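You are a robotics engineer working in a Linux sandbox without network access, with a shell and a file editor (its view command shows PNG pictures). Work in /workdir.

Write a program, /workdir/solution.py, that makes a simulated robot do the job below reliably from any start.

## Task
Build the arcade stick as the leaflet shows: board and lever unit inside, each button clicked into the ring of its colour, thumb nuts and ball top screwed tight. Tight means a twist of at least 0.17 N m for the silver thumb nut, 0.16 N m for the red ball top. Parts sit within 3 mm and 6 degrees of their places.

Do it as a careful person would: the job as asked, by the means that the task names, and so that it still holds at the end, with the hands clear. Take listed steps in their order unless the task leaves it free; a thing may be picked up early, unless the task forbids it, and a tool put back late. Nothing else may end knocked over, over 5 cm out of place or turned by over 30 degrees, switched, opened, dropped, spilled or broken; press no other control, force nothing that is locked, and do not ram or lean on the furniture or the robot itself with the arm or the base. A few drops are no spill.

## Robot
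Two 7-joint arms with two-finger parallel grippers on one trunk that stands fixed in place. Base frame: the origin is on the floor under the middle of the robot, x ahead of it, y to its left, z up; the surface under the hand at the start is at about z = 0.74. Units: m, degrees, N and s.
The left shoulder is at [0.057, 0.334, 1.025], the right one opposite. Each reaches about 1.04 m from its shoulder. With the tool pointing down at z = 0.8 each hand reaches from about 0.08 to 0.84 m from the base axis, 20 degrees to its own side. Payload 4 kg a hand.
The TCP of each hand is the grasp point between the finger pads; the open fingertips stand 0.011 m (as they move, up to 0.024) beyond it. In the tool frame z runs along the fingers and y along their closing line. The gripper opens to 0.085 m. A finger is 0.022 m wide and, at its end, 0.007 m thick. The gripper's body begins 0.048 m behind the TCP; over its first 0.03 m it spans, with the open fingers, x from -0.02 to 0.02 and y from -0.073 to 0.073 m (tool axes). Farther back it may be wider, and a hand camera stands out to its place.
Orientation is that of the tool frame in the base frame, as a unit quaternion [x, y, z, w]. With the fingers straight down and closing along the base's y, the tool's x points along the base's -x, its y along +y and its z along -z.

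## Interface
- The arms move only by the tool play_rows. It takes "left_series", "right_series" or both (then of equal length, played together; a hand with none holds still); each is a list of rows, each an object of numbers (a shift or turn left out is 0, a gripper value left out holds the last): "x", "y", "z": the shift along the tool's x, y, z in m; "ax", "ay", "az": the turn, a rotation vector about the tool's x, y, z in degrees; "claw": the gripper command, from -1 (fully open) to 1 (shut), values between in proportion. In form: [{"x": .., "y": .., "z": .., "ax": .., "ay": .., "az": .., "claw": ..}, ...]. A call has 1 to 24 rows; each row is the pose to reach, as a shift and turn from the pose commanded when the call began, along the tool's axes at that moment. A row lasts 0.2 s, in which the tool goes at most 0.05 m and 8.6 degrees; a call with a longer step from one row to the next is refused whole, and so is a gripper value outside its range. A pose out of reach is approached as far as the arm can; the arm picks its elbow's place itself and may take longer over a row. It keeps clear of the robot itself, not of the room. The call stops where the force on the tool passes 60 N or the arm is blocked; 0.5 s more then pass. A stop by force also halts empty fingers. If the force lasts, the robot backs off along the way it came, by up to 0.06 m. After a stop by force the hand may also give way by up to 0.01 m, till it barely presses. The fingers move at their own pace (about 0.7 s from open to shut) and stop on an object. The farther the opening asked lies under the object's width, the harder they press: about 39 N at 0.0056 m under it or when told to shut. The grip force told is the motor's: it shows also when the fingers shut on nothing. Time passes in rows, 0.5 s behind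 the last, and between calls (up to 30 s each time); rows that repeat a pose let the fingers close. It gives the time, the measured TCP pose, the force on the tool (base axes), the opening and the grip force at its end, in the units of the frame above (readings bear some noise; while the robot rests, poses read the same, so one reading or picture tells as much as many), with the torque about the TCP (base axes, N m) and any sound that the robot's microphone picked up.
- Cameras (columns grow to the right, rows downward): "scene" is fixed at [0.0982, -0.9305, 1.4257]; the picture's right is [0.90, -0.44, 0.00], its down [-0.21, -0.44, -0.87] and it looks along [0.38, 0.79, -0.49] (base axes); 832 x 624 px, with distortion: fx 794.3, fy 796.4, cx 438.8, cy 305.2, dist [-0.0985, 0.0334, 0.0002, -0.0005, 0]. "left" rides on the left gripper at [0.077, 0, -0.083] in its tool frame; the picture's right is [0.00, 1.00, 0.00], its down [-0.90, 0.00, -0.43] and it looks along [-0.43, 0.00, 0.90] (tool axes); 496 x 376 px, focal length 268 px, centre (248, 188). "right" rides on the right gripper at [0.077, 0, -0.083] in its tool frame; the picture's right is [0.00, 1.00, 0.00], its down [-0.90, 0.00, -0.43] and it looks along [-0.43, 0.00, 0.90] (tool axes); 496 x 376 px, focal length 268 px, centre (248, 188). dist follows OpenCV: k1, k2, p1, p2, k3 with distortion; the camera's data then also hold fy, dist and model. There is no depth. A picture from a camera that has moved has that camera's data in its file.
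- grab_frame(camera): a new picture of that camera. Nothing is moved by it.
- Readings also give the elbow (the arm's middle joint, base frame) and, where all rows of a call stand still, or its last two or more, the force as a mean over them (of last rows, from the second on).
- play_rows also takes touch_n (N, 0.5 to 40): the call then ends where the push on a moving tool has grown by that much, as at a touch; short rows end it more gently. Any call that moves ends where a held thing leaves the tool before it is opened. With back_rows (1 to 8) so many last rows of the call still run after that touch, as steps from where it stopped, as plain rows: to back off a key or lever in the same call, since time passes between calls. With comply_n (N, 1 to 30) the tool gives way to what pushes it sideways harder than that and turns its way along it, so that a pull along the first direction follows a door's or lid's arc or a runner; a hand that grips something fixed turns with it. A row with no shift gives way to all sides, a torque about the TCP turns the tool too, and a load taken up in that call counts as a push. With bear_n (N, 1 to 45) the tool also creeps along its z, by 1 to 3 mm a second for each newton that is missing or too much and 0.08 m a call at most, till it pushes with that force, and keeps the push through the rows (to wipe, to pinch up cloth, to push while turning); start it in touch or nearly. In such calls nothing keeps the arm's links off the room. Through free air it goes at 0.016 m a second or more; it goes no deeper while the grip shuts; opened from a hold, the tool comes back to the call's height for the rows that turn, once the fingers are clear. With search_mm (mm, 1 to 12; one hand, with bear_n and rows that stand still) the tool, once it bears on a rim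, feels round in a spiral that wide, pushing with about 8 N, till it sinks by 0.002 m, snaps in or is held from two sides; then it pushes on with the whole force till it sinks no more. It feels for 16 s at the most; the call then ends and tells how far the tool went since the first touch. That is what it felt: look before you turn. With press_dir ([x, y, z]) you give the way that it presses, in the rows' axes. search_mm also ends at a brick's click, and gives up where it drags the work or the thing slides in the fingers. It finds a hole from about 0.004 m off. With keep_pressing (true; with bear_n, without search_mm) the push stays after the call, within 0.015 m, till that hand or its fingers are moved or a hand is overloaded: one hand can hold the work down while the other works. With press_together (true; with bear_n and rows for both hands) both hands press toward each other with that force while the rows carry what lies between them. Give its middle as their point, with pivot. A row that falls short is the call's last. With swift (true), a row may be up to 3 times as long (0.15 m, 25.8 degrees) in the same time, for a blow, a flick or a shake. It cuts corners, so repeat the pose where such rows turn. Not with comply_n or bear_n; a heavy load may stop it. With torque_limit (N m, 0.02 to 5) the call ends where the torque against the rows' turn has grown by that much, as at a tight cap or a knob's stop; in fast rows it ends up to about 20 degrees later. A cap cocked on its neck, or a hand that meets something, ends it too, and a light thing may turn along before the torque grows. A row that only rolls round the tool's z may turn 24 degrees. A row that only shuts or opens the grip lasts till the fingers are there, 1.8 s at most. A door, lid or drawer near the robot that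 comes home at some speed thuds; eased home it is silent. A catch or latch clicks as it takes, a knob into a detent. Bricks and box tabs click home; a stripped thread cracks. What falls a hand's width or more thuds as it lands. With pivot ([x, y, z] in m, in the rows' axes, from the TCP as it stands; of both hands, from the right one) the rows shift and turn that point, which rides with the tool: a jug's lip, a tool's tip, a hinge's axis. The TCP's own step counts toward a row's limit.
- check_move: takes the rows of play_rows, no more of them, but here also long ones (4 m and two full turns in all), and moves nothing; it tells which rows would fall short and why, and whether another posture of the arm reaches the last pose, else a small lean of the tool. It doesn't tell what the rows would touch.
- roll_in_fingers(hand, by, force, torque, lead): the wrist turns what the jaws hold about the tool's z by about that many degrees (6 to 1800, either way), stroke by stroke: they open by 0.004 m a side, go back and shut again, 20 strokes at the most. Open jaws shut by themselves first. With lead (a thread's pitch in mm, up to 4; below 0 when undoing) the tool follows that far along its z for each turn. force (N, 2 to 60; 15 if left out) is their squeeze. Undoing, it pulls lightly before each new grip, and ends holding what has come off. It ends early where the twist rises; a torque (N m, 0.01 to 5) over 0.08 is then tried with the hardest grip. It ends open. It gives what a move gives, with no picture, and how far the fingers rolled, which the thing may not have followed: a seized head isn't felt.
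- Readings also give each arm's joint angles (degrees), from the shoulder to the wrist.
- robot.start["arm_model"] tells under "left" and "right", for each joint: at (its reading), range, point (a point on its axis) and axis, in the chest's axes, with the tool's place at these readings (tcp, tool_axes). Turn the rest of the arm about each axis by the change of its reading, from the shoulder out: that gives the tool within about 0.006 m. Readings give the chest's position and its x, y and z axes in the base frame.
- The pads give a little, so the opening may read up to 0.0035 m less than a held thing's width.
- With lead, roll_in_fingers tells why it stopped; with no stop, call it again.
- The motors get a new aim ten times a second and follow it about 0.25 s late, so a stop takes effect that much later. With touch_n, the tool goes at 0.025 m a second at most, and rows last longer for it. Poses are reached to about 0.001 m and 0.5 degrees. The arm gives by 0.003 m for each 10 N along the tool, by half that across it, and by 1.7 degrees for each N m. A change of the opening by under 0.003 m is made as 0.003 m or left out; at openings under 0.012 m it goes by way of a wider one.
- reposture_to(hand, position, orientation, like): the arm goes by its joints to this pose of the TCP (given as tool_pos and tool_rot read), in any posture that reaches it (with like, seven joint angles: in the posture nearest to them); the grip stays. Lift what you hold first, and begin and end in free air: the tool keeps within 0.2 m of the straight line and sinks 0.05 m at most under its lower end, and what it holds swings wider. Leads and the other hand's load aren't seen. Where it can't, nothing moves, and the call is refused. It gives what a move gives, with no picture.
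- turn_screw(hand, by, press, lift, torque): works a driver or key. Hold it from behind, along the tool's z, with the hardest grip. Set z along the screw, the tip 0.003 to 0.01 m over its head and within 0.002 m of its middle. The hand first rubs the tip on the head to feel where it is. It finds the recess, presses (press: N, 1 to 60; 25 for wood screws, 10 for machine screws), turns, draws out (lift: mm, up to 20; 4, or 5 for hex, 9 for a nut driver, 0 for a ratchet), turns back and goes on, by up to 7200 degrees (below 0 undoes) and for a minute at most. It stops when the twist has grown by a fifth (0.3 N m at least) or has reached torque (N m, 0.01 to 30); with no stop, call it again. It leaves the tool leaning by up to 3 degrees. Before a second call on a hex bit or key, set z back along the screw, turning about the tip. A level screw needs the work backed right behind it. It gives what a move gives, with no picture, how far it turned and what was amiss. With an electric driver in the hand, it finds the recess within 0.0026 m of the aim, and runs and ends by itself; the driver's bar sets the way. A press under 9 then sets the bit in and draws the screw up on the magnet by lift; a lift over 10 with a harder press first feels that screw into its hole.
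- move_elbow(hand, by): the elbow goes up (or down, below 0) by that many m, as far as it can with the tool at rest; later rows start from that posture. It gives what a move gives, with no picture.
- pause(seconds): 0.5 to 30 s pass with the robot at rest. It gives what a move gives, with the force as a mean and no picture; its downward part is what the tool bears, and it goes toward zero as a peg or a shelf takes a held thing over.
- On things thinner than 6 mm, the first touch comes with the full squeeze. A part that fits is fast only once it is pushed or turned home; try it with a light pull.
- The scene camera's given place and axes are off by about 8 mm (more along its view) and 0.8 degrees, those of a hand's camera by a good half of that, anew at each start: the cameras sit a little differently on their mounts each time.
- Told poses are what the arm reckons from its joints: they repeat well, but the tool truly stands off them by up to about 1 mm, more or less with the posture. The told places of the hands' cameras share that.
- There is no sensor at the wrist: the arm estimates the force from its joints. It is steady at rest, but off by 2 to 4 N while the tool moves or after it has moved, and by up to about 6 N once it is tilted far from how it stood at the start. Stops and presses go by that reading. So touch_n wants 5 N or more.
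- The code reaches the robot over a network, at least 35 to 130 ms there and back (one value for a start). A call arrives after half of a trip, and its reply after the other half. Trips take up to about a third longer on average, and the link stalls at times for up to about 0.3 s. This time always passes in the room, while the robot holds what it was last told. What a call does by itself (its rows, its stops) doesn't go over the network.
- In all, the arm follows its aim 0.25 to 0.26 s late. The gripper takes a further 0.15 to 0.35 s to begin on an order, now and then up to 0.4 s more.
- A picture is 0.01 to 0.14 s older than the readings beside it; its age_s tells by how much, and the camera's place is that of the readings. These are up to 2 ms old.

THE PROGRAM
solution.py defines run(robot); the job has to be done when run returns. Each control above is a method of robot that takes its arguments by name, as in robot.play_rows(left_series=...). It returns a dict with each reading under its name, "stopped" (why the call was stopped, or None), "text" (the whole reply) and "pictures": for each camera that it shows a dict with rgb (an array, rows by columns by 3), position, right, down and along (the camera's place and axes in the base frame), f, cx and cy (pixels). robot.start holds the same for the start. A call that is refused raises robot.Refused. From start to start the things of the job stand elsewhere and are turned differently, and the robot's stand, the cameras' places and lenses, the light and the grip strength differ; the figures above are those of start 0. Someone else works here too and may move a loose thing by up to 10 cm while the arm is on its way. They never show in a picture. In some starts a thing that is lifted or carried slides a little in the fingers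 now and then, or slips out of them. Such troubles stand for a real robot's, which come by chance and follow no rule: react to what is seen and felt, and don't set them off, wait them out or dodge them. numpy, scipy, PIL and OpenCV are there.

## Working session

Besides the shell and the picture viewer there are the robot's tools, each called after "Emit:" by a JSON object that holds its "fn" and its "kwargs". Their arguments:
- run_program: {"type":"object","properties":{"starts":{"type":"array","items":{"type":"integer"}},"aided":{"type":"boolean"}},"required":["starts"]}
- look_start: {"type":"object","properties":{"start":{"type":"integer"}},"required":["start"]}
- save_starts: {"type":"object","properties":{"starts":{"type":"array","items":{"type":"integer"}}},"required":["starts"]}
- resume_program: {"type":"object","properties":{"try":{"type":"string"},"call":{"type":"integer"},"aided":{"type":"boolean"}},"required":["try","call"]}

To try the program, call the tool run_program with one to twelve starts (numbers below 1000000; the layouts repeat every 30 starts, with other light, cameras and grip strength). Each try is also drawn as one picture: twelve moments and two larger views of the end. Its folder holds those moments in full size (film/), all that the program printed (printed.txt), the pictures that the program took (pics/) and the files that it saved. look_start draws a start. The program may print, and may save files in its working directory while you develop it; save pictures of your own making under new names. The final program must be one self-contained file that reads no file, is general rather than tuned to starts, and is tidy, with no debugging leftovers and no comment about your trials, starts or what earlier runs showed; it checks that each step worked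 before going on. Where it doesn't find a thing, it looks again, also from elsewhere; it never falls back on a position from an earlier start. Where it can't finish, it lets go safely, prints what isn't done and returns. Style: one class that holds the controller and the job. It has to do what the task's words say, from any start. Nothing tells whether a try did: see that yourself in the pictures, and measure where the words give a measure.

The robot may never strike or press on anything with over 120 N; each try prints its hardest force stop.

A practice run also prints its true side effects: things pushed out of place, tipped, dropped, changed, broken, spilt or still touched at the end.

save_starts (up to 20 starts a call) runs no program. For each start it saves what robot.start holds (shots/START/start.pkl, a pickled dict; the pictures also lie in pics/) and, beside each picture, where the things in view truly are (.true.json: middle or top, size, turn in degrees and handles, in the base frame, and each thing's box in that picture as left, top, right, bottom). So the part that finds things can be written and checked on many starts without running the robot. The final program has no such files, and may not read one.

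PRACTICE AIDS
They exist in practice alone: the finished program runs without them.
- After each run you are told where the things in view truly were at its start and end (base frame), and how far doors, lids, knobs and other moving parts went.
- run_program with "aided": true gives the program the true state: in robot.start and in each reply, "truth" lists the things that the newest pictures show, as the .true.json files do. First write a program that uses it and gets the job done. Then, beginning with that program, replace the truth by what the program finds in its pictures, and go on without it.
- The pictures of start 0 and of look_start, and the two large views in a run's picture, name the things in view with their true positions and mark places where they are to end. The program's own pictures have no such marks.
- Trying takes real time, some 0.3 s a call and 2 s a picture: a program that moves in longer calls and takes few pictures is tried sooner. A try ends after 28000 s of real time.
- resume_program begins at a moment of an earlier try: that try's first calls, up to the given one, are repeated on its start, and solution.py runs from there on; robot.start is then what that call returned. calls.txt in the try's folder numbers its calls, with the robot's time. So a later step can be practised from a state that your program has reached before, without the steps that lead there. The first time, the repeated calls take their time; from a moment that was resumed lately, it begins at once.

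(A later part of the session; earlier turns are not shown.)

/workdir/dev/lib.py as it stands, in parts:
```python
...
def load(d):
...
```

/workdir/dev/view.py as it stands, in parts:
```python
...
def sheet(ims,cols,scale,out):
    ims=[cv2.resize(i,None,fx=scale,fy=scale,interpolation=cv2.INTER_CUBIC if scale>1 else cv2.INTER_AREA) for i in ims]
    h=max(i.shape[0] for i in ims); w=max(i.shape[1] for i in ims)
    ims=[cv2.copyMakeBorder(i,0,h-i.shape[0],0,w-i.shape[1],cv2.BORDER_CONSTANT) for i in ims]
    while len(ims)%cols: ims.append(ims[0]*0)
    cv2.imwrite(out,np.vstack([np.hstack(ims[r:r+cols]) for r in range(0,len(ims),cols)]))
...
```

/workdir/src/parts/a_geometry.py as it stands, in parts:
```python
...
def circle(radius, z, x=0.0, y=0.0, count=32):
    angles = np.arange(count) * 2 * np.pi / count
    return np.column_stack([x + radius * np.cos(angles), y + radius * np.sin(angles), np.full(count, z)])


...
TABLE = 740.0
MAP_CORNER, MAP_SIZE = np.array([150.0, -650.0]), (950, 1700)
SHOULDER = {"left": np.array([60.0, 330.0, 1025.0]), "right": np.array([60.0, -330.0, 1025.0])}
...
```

```bash
cd /workdir && ls dev src runs && for f in dev/t2.py dev/t3.py dev/t4.py dev/t5.py dev/t6.py dev/t7.py; do echo "### $f"; cat $f; done; cat dev/view.py
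```

```text
dev:
R.pkl
__pycache__
base.py
c1.py
case0.npy
e1.py
e10.py
e11.py
e2.py
e3.py
e4.py
e5.py
e6.py
e7.py
e8.py
e9.py
fit0.py
h.py
lib.py
m1.py
m2.py
m3.py
m4.py
m5.py
mount0.npy
mounts19.pkl
t1.py
t2.py
t3.py
t4.py
t5.py
t6.py
t7.py
view.py

runs:
003_start9
004_start0
005_start0
006_start0
007_start0
008_start0
009_start0
010_start0
011_start0
012_start0
013_start15
013_start22
013_start3
013_start9
014_start0
015_start0
016_start0
017_start0
018_start0
019_start31
019_start32
019_start33
019_start34
019_start35
019_start38
019_start41
019_start44
019_start48
019_start52
019_start54
019_start56

src:
motion_test.py
parts
survey_test.py
### dev/t2.py
exec(open('dev/lib.py').read())
def pads(opening,inset=0,thick=6.8,hw=11,r=4.,dz=0):
    half,tip=opening/2+inset,tip_reach(opening)+dz; rows=[]; k=r*.29
    for side in(-1,1):
        for a,b in(((-hw,half,tip-6),(-hw,half,tip-28)),((6,half,tip),(-6,half,tip)),((hw-k,half+1,tip-k),(hw-k,half+4,tip-k))):
            a,b=np.array(a)*(1,side,1),np.array(b)*(1,side,1)
            rows+=[[*p,*(b-a)/np.linalg.norm(b-a),-side] for p in np.linspace(a,b,10)]
    return model([],marks=np.array(rows))
M=pickle.load(open('dev/mounts19.pkl','rb')); ims=[]
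for d in sorted(M):
    S=pickle.load(open(d+'/shots.pkl','rb')); line=d[-2:]
    for h in('left','right'):
        sv=[mkview(s) for s in S if s['cam']==h and s['tag']=='survey']; v=sv[0]
        v.image=np.minimum(np.max([x.image for x in sv],0),127); v.rgb=v.image.astype(np.uint8)*2; v.clear[:]=1
        r=fit_edges([v],pads(v.opening),v.tool,(0,)*6,mount_freedom=(5,5,8,0,0,0),reaches=(24,20,16,10,6,4,3,2,2))
        line+=f' {origin(r.mount)} {r.support:.2f}'
        if h=='left':
            v.camera=v.told@M[d]; q=fit_edges([v],pads(v.opening),v.tool,(3,3,3,0,0,0)); line+=f' pads in tool {origin(np.linalg.inv(v.tool)@q.pose)} f {v.focal} w {v.opening:.1f}'
        v.camera=v.told@r.mount; ims.append(draw(v,[(pads(v.opening),v.tool)],2)[420:700,160:840])
    print(line)
VW.sheet(ims[:6],3,1,'v/a.png')
### dev/t3.py
exec(open('dev/lib.py').read())
import collections
R=[]; ims=[]
for d in sorted(glob.glob('runs/019_*')):
    V,T=load(d); sv=[v for v in V if v.tag=='survey']
    big={k:upright((*1000*np.array(t['centre'][:2]),TABLE+STANDS_AT.get(k,0)),t['yaw']) for k in('case','panel','board','lever') for t in T if k in t['name']}
    for v in V:
        for k,p in big.items():
            P=placed(p,np.vstack(MODELS[k].solids)); Q=P.copy(); Q[:,2]=p[2,3]; fill(v.clear,project(v,np.vstack([P,Q])),0)
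    t0=time.time()
    for i,v in enumerate(V):
        for kind in ROUND:
            for sc,p in match_patches([v],kind,TABLE+STANDS_AT.get(kind,0),.2):
                sh=MODELS[kind]; r=fit_edges([v],sh,p,(4,4,0,0,0,0),reaches=(5,3,2,1.5)); n=len(expected_edges(v,sh,r.pose)[0])
                pr=lambda rad,z,c=32: sample(v.image,project(v,placed(r.pose,circle(rad,z,count=c)))[None])[0].mean(1)
                hole=pr(1,12.7).min()/np.median(pr(7,12.7))
                m=sh.marks; con=np.median(find_edges(v,placed(r.pose,m[:,:3]),m[:,3:6],m[:,6],1.5)[2]) if len(m) else 0
                e=edges(circle(12.5,28.5)); con2=find_edges(v,placed(r.pose,e[:,:3]),e[:,3:6],e[:,6],1.5)[2]
                R.append(dict(d=d,i=i,kind=kind,score=sc,xy=r.pose[:2,3],sup=r.support,seen=r.seen/n,hole=hole,con=con,con2=np.percentile(con2,25),dist=np.linalg.norm(origin(r.pose)-origin(v.camera)),tag=v.tag))
    print(d,time.time()-t0)
pickle.dump(R,open('dev/R.pkl','wb'))
### dev/t4.py
exec(open('dev/lib.py').read())
import collections
R=pickle.load(open('dev/R.pkl','rb')); D=collections.defaultdict(list)
for d in sorted({r['d'] for r in R}):
    T=truths(pickle.load(open(d+'/shots.pkl','rb'))); Q=[r for r in R if r['d']==d and r['seen']>.7]
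    L=[(k,1000*np.array(t['centre'][:2])) for t in T for k in ROUND if (k+' arcade' in t['name'] or k in('nut','cover','washer','ball','white') and k in t['name'])]
    for k in('green','blue','red','yellow','ball','white'):
        while sum(l[0]==k for l in L)<MODELS[k].count:
            C=[r for r in Q if r['kind']==k and all(np.linalg.norm(r['xy']-l[1])>25 for l in L)]
            if not C: print('missing',d,k); break
            b=max(C,key=lambda r:r['score']+r['sup']); L.append((k,b['xy']))
            if b['score']<.75: print('weak',d,k,b)
    for r in Q:
        k,p=min(L,key=lambda l:np.linalg.norm(l[1]-r['xy'])); r['err']=np.linalg.norm(p-r['xy'])
        D[r['kind'],k if r['err']<18 else 'none'].append(r)
        if r['err']>=18 and r['sup']>.6 and r['score']>.4: print('FP',d[-2:],r['i'],r['kind'],r['xy'],round(r['score'],2),round(r['sup'],2),round(r['err']))
for k in sorted(D):
    print(f'{k[0]:7s}{k[1]:7s}{len(D[k]):4d}',*[f"{f} {np.percentile([r[f] for r in D[k]],[1,10,50,90,99] if f!='err' else [50,95])}" for f in('score','sup')+(('err',) if k[1]!='none' else ())+(('hole',) if k[0]=='nut' else ('con2',) if k[0]=='red' else ())])
### dev/t5.py
exec(open('dev/lib.py').read())
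m=np.load('dev/mount0.npy'); M0=frame(m[:3]*1000,turn(np.degrees(m[3:6])))
S=pickle.load(open('runs/016_start0/shots.pkl','rb')); V=[mkview(S[i],M0,1.5) for i in(7,11,15,16,17)]; tn=tone(V); ims=[]
for v in V:
    v.masks=colour_masks(v.rgb,tn)
    for kind in ROUND:
        for sc,p in match_patches([v],kind,TABLE+STANDS_AT.get(kind,0),.55):
            r=fit_edges([v],MODELS[kind],p,(4,4,0,0,0,0),reaches=(7,5,3,2,1.5))
            if r.support<.5: continue
            c=((project(v,placed(r.pose,[0,0,MODELS[kind].face*.8]))+.5)*4).astype(int)+160
            im=cv2.copyMakeBorder(draw(v,[(kind,r.pose)],4),160,160,160,160,0)[c[1]-140:c[1]+140,c[0]-140:c[0]+140].copy(); cv2.putText(im,f'{kind} {sc:.2f} {r.support:.2f}',(3,14),0,.5,(255,0,255),1); ims.append(im)
VW.sheet(ims[:21],7,1,'v/a.png')
### dev/t6.py
exec(open('dev/lib.py').read())
from scipy.optimize import least_squares
m=np.load('dev/mount0.npy'); M0=frame(m[:3]*1000,turn(np.degrees(m[3:6])))
S=pickle.load(open('runs/016_start0/shots.pkl','rb')); S5=pickle.load(open('runs/005_start0/shots.pkl','rb'))
V=[mkview(S[i],M0,2.5) for i in(7,8,11,12,15,16,17)]+[mkview(s,M0,2.5) for s in S5 if s['cam']=='left']; tn=tone(V)
for v in V: v.masks=colour_masks(v.rgb,tn)
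P={'blue':(lambda x:[(x[0],0),(x[1],x[2]),(x[3],x[4]),(x[3],x[5]),(x[6],x[7])],[12.5,14.6,5,16.5,20.5,23,12.5,28.5],lambda x:[(x[6],x[7])]),
'white':(lambda x:[(x[0],0),(x[1],x[2]),(x[3],x[4]),(x[3],x[5]),(x[6],x[7])],[9.8,11.6,5,13.6,19.5,22.5,9.6,27.5],lambda x:[(x[6],x[7])]),
'nut':(lambda x:[(x[0],x[1]),(x[0],x[2])],[12.5,4,12.7,2.6],lambda x:[(x[0],x[2]),(x[3],x[2])]),
'ball':(lambda x:[(x[0]*np.cos(a),x[1]+x[0]*np.sin(a)) for a in np.radians(np.arange(-60,81,10))],[17.4,15.5],lambda x:[]),
'cover':(lambda x:[(x[0],0),(x[0],x[1])],[7,28.6],lambda x:[]),'washer':(lambda x:[(x[0],x[1]-2),(x[0],x[1])],[19,2],lambda x:[])}
P['green']=P['yellow']=P['blue']
for kind,(prof,x0,mk) in P.items():
    mod=lambda x:round_model('x',prof(x),0,0,marks=[edges(circle(*c)) for c in mk(x)]); x=np.array(x0,float); G=[]
    for v in V:
        for sc,p in match_patches([v],kind,TABLE+STANDS_AT.get(kind,0),.5):
            d=origin(p)-origin(v.camera); d[2]=0; d/=np.linalg.norm(d)
            r=max((fit_edges([v],mod(x),shifted(p,d*k),(4,4,0,0,0,0),reaches=(7,5,3,2,1.5)) for k in(-8,-4,0,4,8)),key=lambda r:r.support)
            if r.support>.72 and r.seen>25:
                g=[g for g in G if apart(g[0],r.pose)<3]
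                if g: g[0][1].append(v)
                else: G.append([r.pose,[v]])
    G=[g for g in G if len(g[1])>1]
    for it in range(4):
        O=[]
        for gi,g in enumerate(G):
            g[0]=fit_edges(g[1],mod(x),g[0],(2,2,0,0,0,0),reaches=(3,2)).pose
            for v in g[1]:
                sh=mod(x); idx=cv2.convexHull(project(v,placed(g[0],sh.hull[:,:3])).astype(np.float32),returnPoints=False).ravel()
                p,t,i=expected_edges(v,sh,g[0]); n,o,c=find_edges(v,p,t,i,2.5); ok=in_sight(v,p,None)&(c>8); O.append((gi,v,idx,project(v,p)+n*o[:,None],n,ok))
        def res(y):
            sh=mod(y); return np.concatenate([((project(v,placed(G[gi][0],np.vstack([sh.marks,sh.hull[idx]])[:,:3])+[*y[len(x)+2*gi:][:2],0])-u)*n).sum(1)[ok] for gi,v,idx,u,n,ok in O]+[(y[:len(x)]-x0)*.5])
        r=least_squares(res,np.r_[x,np.zeros(2*len(G))],loss='cauchy',f_scale=.5,max_nfev=12); x=r.x[:len(x)]
    print(kind,x,[len(g[1]) for g in G],np.median(abs(r.fun)).round(2),np.mean(abs(r.fun)<.9).round(2))
### dev/t7.py
exec(open('dev/lib.py').read())
ims=[];lev=[]
for d in sorted(glob.glob('runs/019_*')):
    V,T=load(d); sv=[v for v in V if v.tag=='survey']
    a=from_above(sv,'table',TABLE,5); p=from_above(sv,'pale',TABLE,5)
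    ims.append(np.dstack([(p+1)*127,(a+1)*127,(a+1)*127]).astype(np.uint8)[::-1])
    t=[t for t in T if 'lever' in t['name']][0]; L=upright((*1000*np.array(t['centre'][:2]),TABLE),t['yaw'])
    for v in V:
        u=project(v,placed(L,[0,0,25])); c=placed(np.linalg.inv(L),origin(v.camera))
        if lookup(v.clear,u) and 40<u[0]<456 and 40<u[1]<330 and np.hypot(*c[:2])>.55*c[2]:
            im=cv2.resize(v.rgb[int(u[1])-40:int(u[1])+40,int(u[0])-40:int(u[0])+40,::-1],(190,190),interpolation=cv2.INTER_CUBIC); az=np.degrees(np.arctan2(c[1],c[0])); cv2.putText(im,f'{az:.0f}',(3,14),0,.5,(255,0,255),1); lev.append((az,im))
lev.sort(key=lambda x:x[0]); print(len(lev))
VW.sheet(ims,6,1,'v/b.png'); VW.sheet([lev[int(i)][1] for i in np.linspace(0,len(lev)-1,12)],6,1,'v/c.png'); cv2.imwrite('v/a.png',cv2.resize(np.vstack([cv2.imread('v/b.png'),cv2.imread('v/c.png')]),None,fx=1.3,fy=1.3))
m=np.load('dev/mount0.npy'); M0=frame(m[:3]*1000,turn(np.degrees(m[3:6])))
S=pickle.load(open('runs/016_start0/shots.pkl','rb')); v=mkview(S[10],M0,2)
P=fit_edges([v],MODELS['panel'],upright((609.9,247.5,TABLE+CASE_RIM),-95.09),(2,2,1,0,0,1)); print(origin(P.pose),yaw_of(P.pose),P.support)
print([(r,int(np.median(sample(v.image,project(v,placed(P.pose,circle(r,5,*SHAFT,64)))[None])[0,:,1]))) for r in np.arange(34,39,.25).tolist()])
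r=fit_edges([v],model([],marks=np.vstack([edges(circle(37.2,5,*SHAFT),1),edges(circle(35.8,5,*SHAFT),-1)])),P.pose,(2,2,0,0,0,0)); print(origin(np.linalg.inv(P.pose)@r.pose),r.support)
import sys,pickle,cv2,numpy as np
def sheet(ims,cols,scale,out):
    ims=[cv2.resize(i,None,fx=scale,fy=scale,interpolation=cv2.INTER_CUBIC if scale>1 else cv2.INTER_AREA) for i in ims]
    h=max(i.shape[0] for i in ims); w=max(i.shape[1] for i in ims)
    ims=[cv2.copyMakeBorder(i,0,h-i.shape[0],0,w-i.shape[1],cv2.BORDER_CONSTANT) for i in ims]
    while len(ims)%cols: ims.append(ims[0]*0)
    cv2.imwrite(out,np.vstack([np.hstack(ims[r:r+cols]) for r in range(0,len(ims),cols)]))
if __name__=='__main__':
    S=pickle.load(open(sys.argv[1]+'/shots.pkl','rb'))
    idx=eval(sys.argv[2]) if sys.argv[2]!='all' else range(len(S))
    ims=[]
    for i in idx:
        im=np.ascontiguousarray(S[i]['rgb'][...,::-1]); 
        if im.shape[1]>500 and len(idx)>2: im=cv2.resize(im,(496,376),interpolation=cv2.INTER_AREA)
        cv2.putText(im,f"{i} {S[i]['tag']}",(3,12),0,.4,(255,0,255),1); ims.append(im)
    sheet(ims,int(sys.argv[3]),float(sys.argv[4]),sys.argv[5] if len(sys.argv)>5 else '/workdir/v/a.png')
```

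View /workdir/start0/pics/000_scene.png

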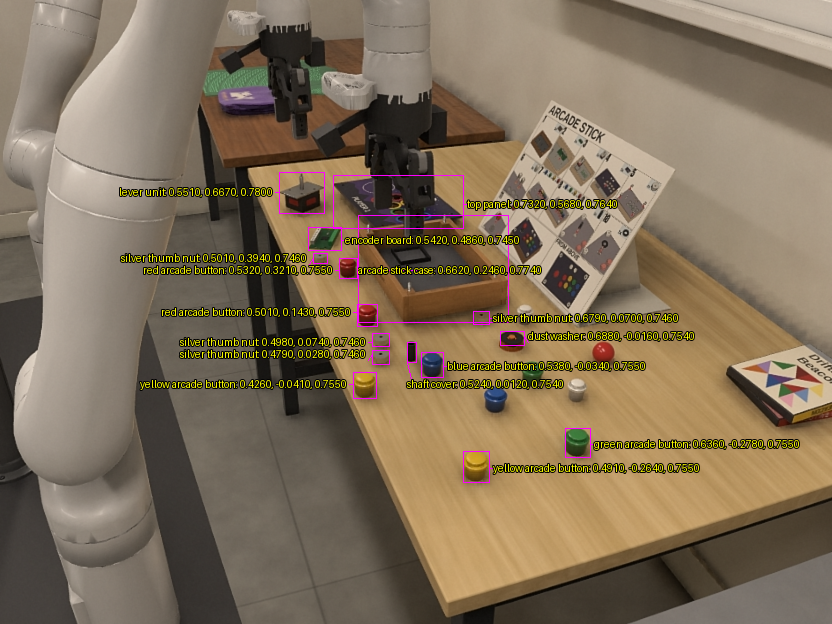

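```bash
cd /workdir && cat dev/base.py dev/h.py && cat dev/e10.py dev/e11.py && cat runs/019_start31/log.txt && cat runs/019_start31/calls.txt | head -30
```

```text
import numpy as np, cv2, pickle, os, time, json
from scipy.spatial.transform import Rotation as Rot

def down(yaw=0.0, pitch=0.0):
    """tool pointing down; yaw about base z; pitch tips the fingers forward"""
    R0 = np.array([[-1,0,0],[0,1,0],[0,0,-1.0]])
    return Rot.from_euler('z',yaw,degrees=True).as_matrix() @ Rot.from_euler('y',-pitch,degrees=True).as_matrix() @ R0

class B:
    def __init__(s, robot):
        s.r = robot; s.st = dict(robot.start); s.shots=[]
    def take(s, rep):
        s.st.update({k:v for k,v in rep.items() if k!='pictures'}); s.last=rep; return rep
    def pose(s,h):
        return np.array(s.st[h+'_tool_pos']), Rot.from_quat(s.st[h+'_tool_rot']).as_matrix()
    def go(s,h,p=None,R=None,claw=None,step=0.045,ang=8.0,**kw):
        p0,R0=s.pose(h)
        p=p0 if p is None else np.array(p,float); R=R0 if R is None else R
        for it in range(5):
            p0,R0=s.pose(h)
            d=R0.T@(p-p0); w=Rot.from_matrix(R0.T@R).as_rotvec(degrees=True)
            n=max(1,int(np.ceil(max(np.linalg.norm(d)/step,np.linalg.norm(w)/ang))))
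            rows=[]
            for i in range(1,min(n,24)+1):
                f=i/n; row=dict(zip(('x','y','z','ax','ay','az'),map(float,list(d*f)+list(w*f))))
                if claw is not None: row['claw']=float(claw)
                rows.append(row)
            rep=s.take(s.r.play_rows(**{h+'_series':rows},**kw))
            if n<=24 or rep['stopped']: break
        p1,R1=s.pose(h)
        if rep['stopped']: print('STOP',rep['stopped'])
        return rep
    def claw(s,h,width):
        return s.take(s.r.play_rows(**{h+'_series':[{'claw':float(np.clip(1-2*width/0.085,-1,1))}]}))
    def shot(s,cam,tag=''):
        rep=s.take(s.r.grab_frame(camera=cam)); pic=dict(rep['pictures'][cam]); pic['tag']=tag; pic['cam']=cam
        pic['st']={k:v for k,v in s.st.items() if k not in('text','pictures','arm_model')}
        s.shots.append(pic); return pic
    def save(s,name='shots.pkl'):
        pickle.dump(s.shots,open(name,'wb'))
    def truth(s,name):
        return [t for t in s.st['truth'] if t['name']==name]
    def show(s,h,tag=''):
        print(tag,'t',s.st['time'],'pos',s.st[h+'_tool_pos'],'F',s.st[h+'_force'],'T',s.st[h+'_ft_torque'],'w',s.st[h+'_gripper_width'],s.st[h+'_gripper_force'],'|',s.st['stopped'])
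    def goy(s,h,p,yaw,pitch=0,claw=None):
        """yaw in steps so that the turn keeps its direction"""
        y0=getattr(s,'yaw',{}).get(h,0); s.yaw=getattr(s,'yaw',{})
        p0=s.pose(h)[0]; p=np.array(p,float)
        n=int(abs(yaw-y0)//150)+1
        for i in range(1,n+1):
            rep=s.go(h,p0+(p-p0)*i/n,down(y0+(yaw-y0)*i/n,pitch),claw)
        s.yaw[h]=yaw
        return rep
def place(P,q):
    c,s=np.cos(q[3]),np.sin(q[3]); return np.array(P)@np.array([[c,s,0],[-s,c,0],[0,0,1]])+np.array(q[:3])
def tip(w): return 0.0243-0.058*(1-np.sqrt(1-((w/2-0.005)/0.058)**2))
def rel(b,h,d,n=1,hold=0,**kw):
    d=b.pose(h)[1].T@np.array(d,float)
    rows=[dict(zip('xyz',map(float,d*min(i,n)/n))) for i in range(1,n+hold+1)]
    return b.take(b.r.play_rows(**{h+'_series':rows},**kw))
def fine(b,h,p,R):
    for i in range(3):
        b.go(h,p,R); e=np.array(p)-b.pose(h)[0]; ea=Rot.from_matrix(R@b.pose(h)[1].T).as_rotvec(degrees=True)
        if 0: print('   fine',np.round(e*1000,1),np.round(ea,2))
        if np.linalg.norm(e)<0.0005: break
def txt(b): 
    t=[l for l in b.last['text'].split('\n') if not l.startswith(('left_','right_','chest','time','left joints','right joints'))]
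    if t: print('   ',t)
CASE=[.66225,.24533,.74,np.radians(-95.27)]
import sys; sys.path.insert(0,'/workdir/dev')
import fit0 as F
M0=np.load('/workdir/dev/mount0.npy')
def pol(E,p): return np.hstack([E,np.full((len(E),1),p)])
HOLES=np.array([(-8,6),(-8,-33),(31,20),(31,-19),(70,20),(70,-19),(109,16),(109,-23),(-8,68),(31,68)])*1e-3
RING=np.vstack([pol(F.circle(*h,0,.019 if i<8 else .016),-1) for i,h in enumerate(HOLES)]+[pol(F.circle(*h,0,.015 if i<8 else .012),1) for i,h in enumerate(HOLES)])

def see(b,h,tag=''):
    b.take(b.r.pause(seconds=.5)); return F.V(b.shot(h,tag),M0)
def rows(b,h,ds,**kw):
    R=b.pose(h)[1]; return b.take(b.r.play_rows(**{h+'_series':[dict(zip('xyz',map(float,R.T@np.array(d)))) for d in ds]},**kw))
def turn(b,h,deg,n=1,hold=0,dz=0,**kw):
    return b.take(b.r.play_rows(**{h+'_series':[dict(az=deg*min(i,n)/n,z=dz*min(i,n)/n) for i in range(1,n+hold+1)]},**kw))
def run(robot):
    b=B(robot); h='left'; b.yaw={'left':175,'right':-180}; zg=.7604; b.show(h,'start')
    t=np.arange(1,25)/24; r=.0012*np.sin(np.pi*t)
    rows(b,h,[(r[i]*np.cos(i*1.0),r[i]*np.sin(i*1.0),-.0025-.003*t[i]) for i in range(24)]); b.show(h,f'foot {b.pose(h)[0][2]-zg:.4f}'); see(b,h,'wiggled')
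    for i in range(5):
        rel(b,h,[0,0,-0.003],2,2); b.show(h,f'foot {b.pose(h)[0][2]-zg:.4f}'); txt(b)
        if b.st[h+'_force'][2]>6: break
    b.claw(h,.05); rel(b,h,[0,0,.04],2); see(b,h,'free'); print(b.truth('dust washer'))
    S=[.6087,.3256]; n=[0.60508,0.0512]
    b.go(h,[*S,.9]); b.goy(h,[*n,.9],265); b.claw(h,.05); z=.74+.006+tip(.035); b.go(h,[*n,z+.03],down(265)); rel(b,h,[0,0,-.03],3,1); b.claw(h,.031); b.show(h,'grip'); zg=b.pose(h)[0][2]
    b.go(h,[*n,.89]); b.goy(h,[*S,.89],300); b.go(h,[*S,zg+.095],down(300)); see(b,h,'over'); b.show(h)
    for i in range(10):
        rel(b,h,[0,0,-0.0015],2,2); b.show(h,f'foot {b.pose(h)[0][2]-zg:.4f}'); txt(b)
        if b.st[h+'_force'][2]>4: break
    for k in range(12):
        print('J',b.st['left_joint angles'])
        turn(b,h,264,11,0,dz=.001*264/360,torque_limit=.3); b.show(h,f'{k} foot {b.pose(h)[0][2]-zg:.4f}'); txt(b); J=b.st['left_joint angles'][6]
        if b.st['stopped']: break
        b.claw(h,.043); turn(b,h,-264,11); b.claw(h,.031)
    see(b,h,'end'); b.shot('scene')
    b.save()
def turn(b,h,deg,n=1,hold=0,dz=0,**kw):
    return b.take(b.r.play_rows(**{h+'_series':[dict(az=deg*min(i,n)/n,z=dz*min(i,n)/n) for i in range(1,n+hold+1)]},**kw))
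def run(robot):
    b=B(robot); h='left'
    def rep(tag):
        T=b.st['left_ft_torque']; print(tag,'T',T[2],'yaw',round(np.degrees(np.arctan2(-b.pose(h)[1][1,0],-b.pose(h)[1][0,0]))),b.st['left_gripper_width'],b.st['left_gripper_force'],'heard' in b.last['text'] and b.last['text'][-30:],(b.st['stopped'] or '')[:16])
    b.claw(h,.043); rep('open'); turn(b,h,-100,5); rep('back'); turn(b,h,20,5); rep('free'); turn(b,h,0,5); rep('rest'); b.claw(h,0); rep('grip')
    for i in range(22):
        turn(b,h,10,2,2); rep(i)
    b.claw(h,.043); rep('open'); turn(b,h,0,5); rep('rest');  turn(b,h,-200,9); b.claw(h,0)
    for lim in (.2,.2,.3,.3,.4,.5):
        turn(b,h,35,10,torque_limit=lim); rep(lim); b.claw(h,.043); rep('open'); b.claw(h,0)
    b.claw(h,.043)
left [-0.3 -0.2  0. ] [0.16 0.04 0.25] [-50.9, 52.2, -36.7, 46.0, 28.3, 88.3, 85.2] 3.8
right [-0.2  0.2  0. ] [-0.16 -0.   -0.  ] [25.3, 57.9, -29.5, 30.5, 24.9, 94.9, 50.1] 6.9
right [ 0.3 -0.4  0.3] [ 0.08  0.08 -0.16] [6.7, 49.4, -32.7, 50.3, 24.2, 85.6, 58.6] 8.8
right [-0.3  0.3 -0.1] [ 0.08  0.08 -0.16] [-11.3, 42.0, -33.9, 65.7, 22.2, 78.4, 70.1] 10.6
right [-0.2  0.4 -0.3] [ 0.    0.16 -0.  ] [8.0, 50.4, -31.5, 68.6, 25.7, 67.8, 50.3] 12.7
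right [ 0.3 -0.2 -0.1] [ 0.34 -0.    0.23] [18.2, 46.7, -9.3, 69.3, 7.2, 64.4, -27.5] 15.8
right [ 0.5  0.3 -0.5] [-0.06 -0.25 -0.1 ] [27.8, 46.1, 9.6, 70.0, -7.5, 64.2, -98.0] 18.7
right [-0.1  0.   0.5] [-0.31 -0.08 -0.1 ] [-8.9, 14.2, 11.8, 105.1, -3.0, 61.0, -38.2] 21.6
left [-0.1 -0.8  1. ] [-0.   -0.16 -0.32] [-45.4, 44.4, -45.3, 66.3, 30.2, 80.5, 94.5] 23.2
left [-0.2 -0.2  0.3] [-0.   -0.16 -0.16] [-33.2, 38.9, -46.7, 77.3, 28.2, 75.5, 76.3] 24.9
left [-0.3 -0.1  0.1] [-0.16  0.    0.  ] [-14.9, 39.2, -46.1, 76.5, 27.9, 75.8, 58.7] 26.6
left [0.9 0.6 1. ] [-0.16  0.    0.  ] [6.1, 45.2, -43.6, 63.8, 29.6, 81.3, 45.1] 29.1
left [ 0.1 -0.2  0.3] [-0.16  0.    0.  ] [-38.6, 51.8, -42.6, 76.7, 35.8, 65.1, 82.2] 32.7
left [-0.4 -0.   0.4] [ 0.  -0.   0.1] [-27.4, 43.7, -18.8, 75.4, 14.4, 63.2, -3.2] 36.2
left [-0.7 -0.3  0.1] [-0.12  0.23  0.2 ] [-13.5, 44.2, 6.9, 77.9, -5.6, 58.4, -88.8] 39.7
1 3.8 s play_rows
2 3.9 s grab_frame
3 6.9 s play_rows
4 7.0 s grab_frame
5 8.8 s play_rows
6 8.9 s grab_frame
7 10.6 s play_rows
8 10.7 s grab_frame
9 12.7 s play_rows
10 12.8 s grab_frame
11 15.8 s play_rows
12 15.9 s grab_frame
13 18.7 s play_rows
14 18.8 s grab_frame
15 21.6 s play_rows
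16 23.2 s play_rows
17 23.3 s grab_frame
18 24.9 s play_rows
19 25.0 s grab_frame
20 26.6 s play_rows
21 26.7 s grab_frame
22 29.1 s play_rows
23 29.2 s grab_frame
24 32.7 s play_rows
25 32.8 s grab_frame
26 36.2 s play_rows
27 36.3 s grab_frame
28 39.7 s play_rows
29 39.8 s grab_frame
```

```bash
cd /workdir && cat > dev/t8.py <<'E'
exec(open('dev/lib.py').read())
ims=[]
for d in sorted(glob.glob('runs/019_*')):
    V,T=load(d); sv=[v for v in V if v.tag=='survey']
    cell=3; size=(MAP_SIZE[0]//cell,MAP_SIZE[1]//cell); plane=np.array([[cell,0,MAP_CORNER[0]],[0,cell,MAP_CORNER[1]],[0,0,TABLE+10],[0,0,1]])
    out=np.zeros((size[1],size[0],3),np.uint8); best=np.full(size[::-1],1e9)
    gx,gy=np.meshgrid(MAP_CORNER[0]+cell*np.arange(size[0]),MAP_CORNER[1]+cell*np.arange(size[1]))
    for v in sv:
        lens=np.array([[v.focal,0,v.centre[0]],[0,v.focal,v.centre[1]],[0,0,1]]); H=lens@(np.linalg.inv(v.camera)@plane)[:3]
        w=cv2.warpPerspective(np.dstack([v.rgb[...,::-1],v.clear]),H,size,flags=cv2.WARP_INVERSE_MAP)
        dist=np.hypot(gx-v.camera[0,3],gy-v.camera[1,3]); m=(w[...,3]>0)&(dist<best); out[m]=w[...,:3][m]; best[m]=dist[m]
    cv2.circle(out,tuple(((SHOULDER['left'][:2]-MAP_CORNER)/cell).astype(int)),700//cell,(255,0,255),1)
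    out=np.ascontiguousarray(out[::-1][40:520,30:290]); cv2.putText(out,d[-2:],(3,14),0,.5,(255,0,255),1); ims.append(out)
VW.sheet(ims,6,1,'v/a.png')
E
python dev/t8.py
```

```text
(no output)
```

View /workdir/v/a.png

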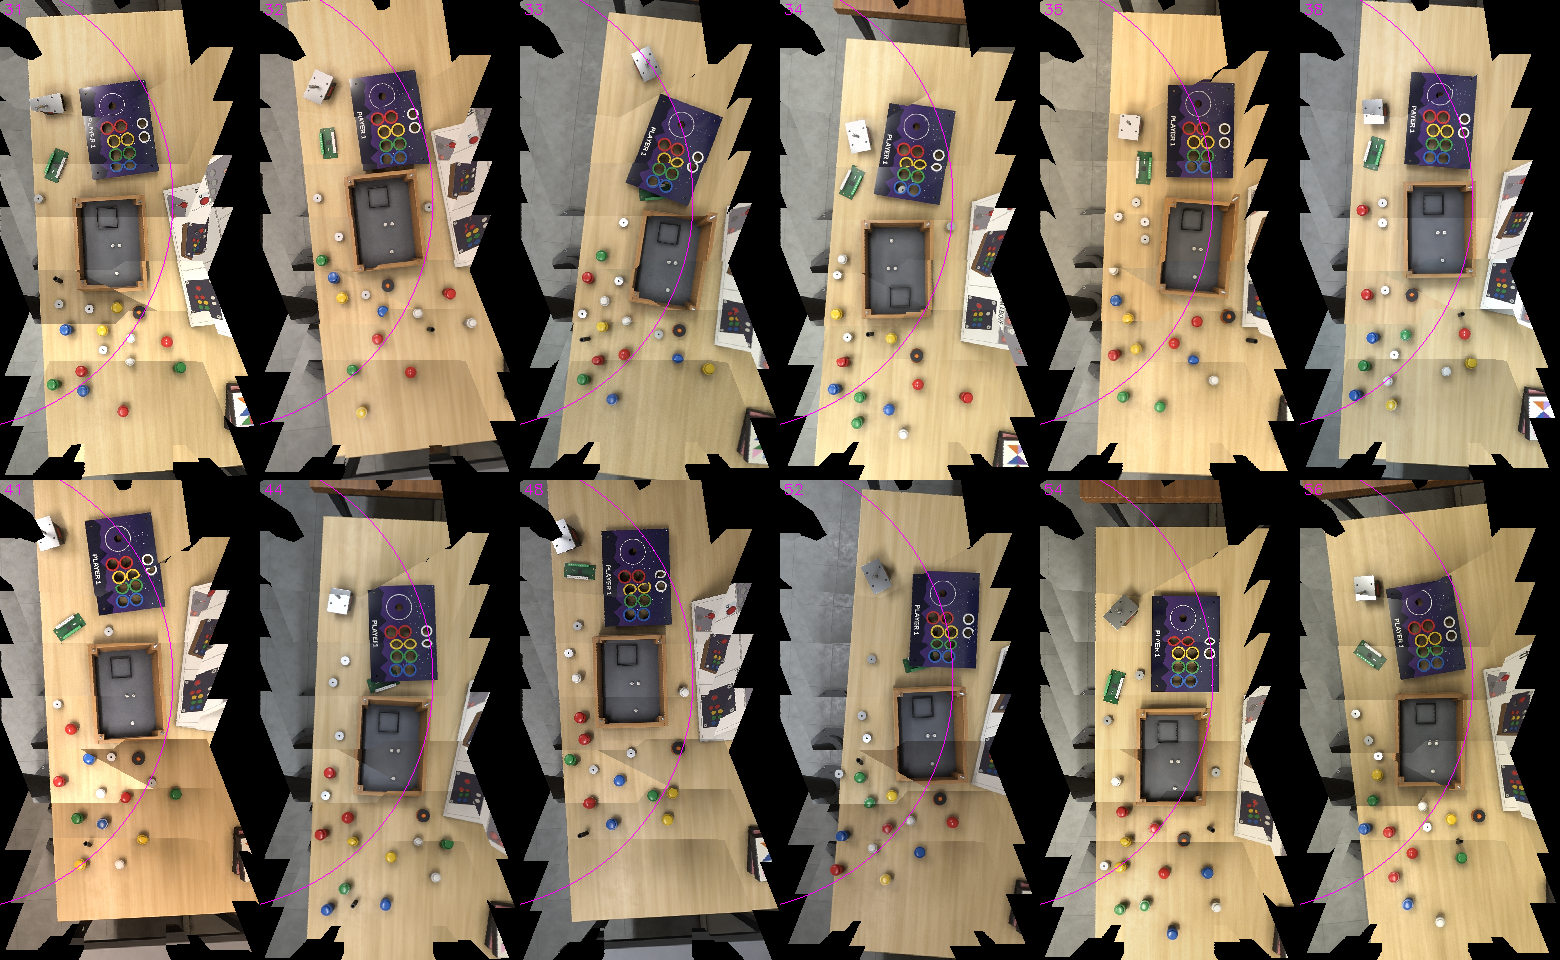

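```bash
cd /workdir && cat runs/018_start0/printed.txt | cut -c1-70 | paste - - | head -30; cat runs/011_start0/printed.txt | cut -c1-150 | tail -22; python - <<'E'
import pickle,json,glob,numpy as np
s=pickle.load(open('shots/0/start.pkl','rb')); print([j['range'] for j in s['arm_model']['left']['joints']] if 'joints' in s['arm_model']['left'] else s['arm_model']['left'])
out=[]
for k in range(30):
    T={}
    for f in glob.glob(f'shots/{k}/pics/*.true.json'):
        d=json.load(open(f)); d=d if isinstance(d,list) else d.get('things',d)
        for t in d: T[t['name']]=t
    g=lambda n:[t for m,t in T.items() if n in m]
    if not g('panel'): continue
    p=g('panel')[0]; a=np.radians(p['yaw']); R=np.array([[np.cos(a),-np.sin(a)],[np.sin(a),np.cos(a)]]); P=1000*np.array(p['centre'][:2])
    out.append((k,int(np.linalg.norm(P+R@[-8,-13.5]-[60,330])),[int(np.linalg.norm(1000*np.array(t['centre'][:2])-[60,330])) for t in g('lever')]))
    if k in(3,14,22):
        for n in('board','case','lever'):
            for t in g(n): print(k,n,np.round(R.T@(1000*np.array(t['centre'][:2])-P)),round(t['yaw']-p['yaw']))
print(out)
E
```

```text
open T 0.11 yaw -169 0.0428 0.1 False 	back T 0.08 yaw -69 0.0428 0.0 False 
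free T 0.09 yaw -89 0.0428 0.1 False 	rest T 0.07 yaw -89 0.0428 0.0 False 
grip T 0.12 yaw -89 0.0349 38.3 False 	0 T 0.43 yaw -98 0.0349 38.3 False 
1 T 0.74 yaw -108 0.0346 39.0 False 	2 T 0.91 yaw -118 0.0335 39.1 False 
3 T 0.84 yaw -128 0.0349 38.4 False 	4 T 0.64 yaw -138 0.0346 39.6 False 
5 T 0.76 yaw -148 0.0335 38.3 False 	6 T 0.84 yaw -158 0.0338 38.9 False 
7 T 0.73 yaw -168 0.0335 39.0 False 	8 T 1.04 yaw -178 0.0335 38.9 False 
9 T 0.84 yaw 172 0.0338 38.9 False 	10 T 0.61 yaw 162 0.0346 39.2 False 
11 T 0.93 yaw 152 0.0335 38.8 False 	12 T 0.87 yaw 142 0.0349 38.4 False 
13 T 0.73 yaw 132 0.0346 39.1 False 	14 T 0.62 yaw 122 0.0335 39.2 False 
15 T 0.83 yaw 112 0.0338 38.6 False 	16 T 0.49 yaw 102 0.0335 38.7 False 
17 T 1.05 yaw 93 0.0335 38.6 False 	18 T 0.92 yaw 82 0.0338 38.9 False 
19 T 0.72 yaw 72 0.0346 38.7 False 	20 T 0.96 yaw 63 0.0335 39.3 False 
21 T 0.87 yaw 52 0.0349 39.0 False 	open T 0.16 yaw 51 0.0432 0.0 False 
rest T 0.17 yaw 51 0.0432 0.1 False 	0.2 T 0.11 yaw -109 0.0338 38.3 False stopped in row 2
open T 0.1 yaw -109 0.0432 0.1 False 	0.2 T 0.05 yaw -111 0.0338 39.0 False stopped in row 2
open T 0.12 yaw -111 0.0428 0.1 False 	0.3 T 0.06 yaw -114 0.0335 39.3 False stopped in row 3
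open T 0.1 yaw -113 0.0428 0.0 False 	0.3 T 0.14 yaw -116 0.0338 39.0 False stopped in row 3
open T 0.16 yaw -116 0.0428 0.0 False 	0.4 T 0.08 yaw -118 0.0338 38.7 False stopped in row 3
open T 0.09 yaw -118 0.0428 0.1 False 	0.5 T 0.2 yaw -119 0.0338 38.2 False stopped in row 3
open T 0.19 yaw -119 0.0428 0.0 False 	
    ['taken']
4 Tz 0.17 J7 95.5 yaw 79.4 [(-97.0, [0.545, 0.377, 0.803])] -95.0 4.0
    ['taken']
5 Tz 0.15 J7 99.6 yaw 74.3 [(-97.0, [0.545, 0.377, 0.803])] -95.0 3.8
    ['taken']
6 Tz 0.07 J7 104.0 yaw 69.0 [(-97.0, [0.545, 0.377, 0.803])] -95.0 3.6
    ['taken']
7 Tz -0.12 J7 107.9 yaw 63.9 [(-97.0, [0.545, 0.377, 0.803])] -95.0 4.2
    ['taken']
8 Tz 0.28 J7 111.5 yaw 59.4 [(-99.0, [0.545, 0.377, 0.803])] -95.0 4.3
    ['taken']
9 Tz 0.21 J7 115.3 yaw 54.4 [(-103.0, [0.545, 0.377, 0.803])] -95.0 3.8
    ['taken']
10 Tz 0.22 J7 119.1 yaw 49.7 [(-107.0, [0.545, 0.377, 0.803])] -95.0 4.9
    ['taken']
11 Tz 0.32 J7 123.2 yaw 44.6 [(-112.0, [0.545, 0.377, 0.803])] -95.0 4.6
    ['taken']
12 Tz 0.48 J7 127.0 yaw 39.6 [(-116.0, [0.545, 0.377, 0.803])] -95.0 4.5
    ['taken']
13 Tz 0.4 J7 132.5 yaw 34.7 [(-121.0, [0.545, 0.377, 0.803])] -95.0 4.8
    ['taken']
open t 448.8 pos [0.5443, 0.3764, 0.8253] F [1.0, -0.1, -0.3] T [-0.01, 0.21, 0.07] w 0.0364 0.0 | None
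{'at': [-33.57, 24.63, -78.12, 89.84, 24.29, 85.21, 134.48], 'range': [[-175.0, 175.0], [-126.0, 126.0], [-175.0, 175.0], [2.0, 145.0], [-175.0, 175.0], [-117.0, 117.0], [-175.0, 175.0]], 'point': [[0.06, 0.33, -0.1284], [0.057, 0.3345, 0.0], [0.1265, 0.3883, 0.1912], [0.1956, 0.4325, 0.3851], [0.3371, 0.28, 0.3703], [0.4109, 0.2046, 0.3615], [0.4111, 0.2047, 0.1941]], 'axis': [[0.0, 0.0, -1.0], [-0.553, 0.8332, 0.0], [0.3472, 0.2304, 0.909], [0.6274, 0.6634, -0.4078], [0.698, -0.7112, -0.0832], [0.7139, 0.7003, 0.0024], [0.002, 0.0015, -1.0]], 'slides': [False, False, False, False, False, False, False], 'tcp': [0.4114, 0.2049, 0.052], 'tool_axes': [[-1.0, 0.0006, -0.002], [0.0006, 1.0, 0.0015], [0.002, 0.0015, -1.0]]}
3 board [133.  -1.] 116
3 case [310. 104.] 12
3 lever [-208. -164.] 137
14 board [141. -57.] -74
14 case [342. -46.] -5
14 lever [-106. -171.] 79
22 board [124. -60.] 106
22 case [338. -35.] 4
22 lever [-130. -195.] -62
[(0, 702, [595]), (1, 561, [443]), (2, 596, [496]), (3, 643, [682]), (4, 585, [459]), (5, 672, [503]), (6, 633, [558]), (7, 626, [472]), (8, 634, [486]), (9, 545, [441]), (10, 706, [629]), (11, 636, [539]), (12, 523, [434]), (13, 628, [476]), (14, 606, [488]), (15, 529, [442]), (16, 565, [413]), (17, 522, [352]), (18, 599, [526]), (19, 568, [397]), (20, 534, [376]), (21, 515, [410]), (22, 674, [564]), (23, 622, [507]), (24, 604, [472]), (25, 530, [439]), (26, 562, [472]), (27, 621, [469]), (28, 555, [459]), (29, 604, [483])]
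```

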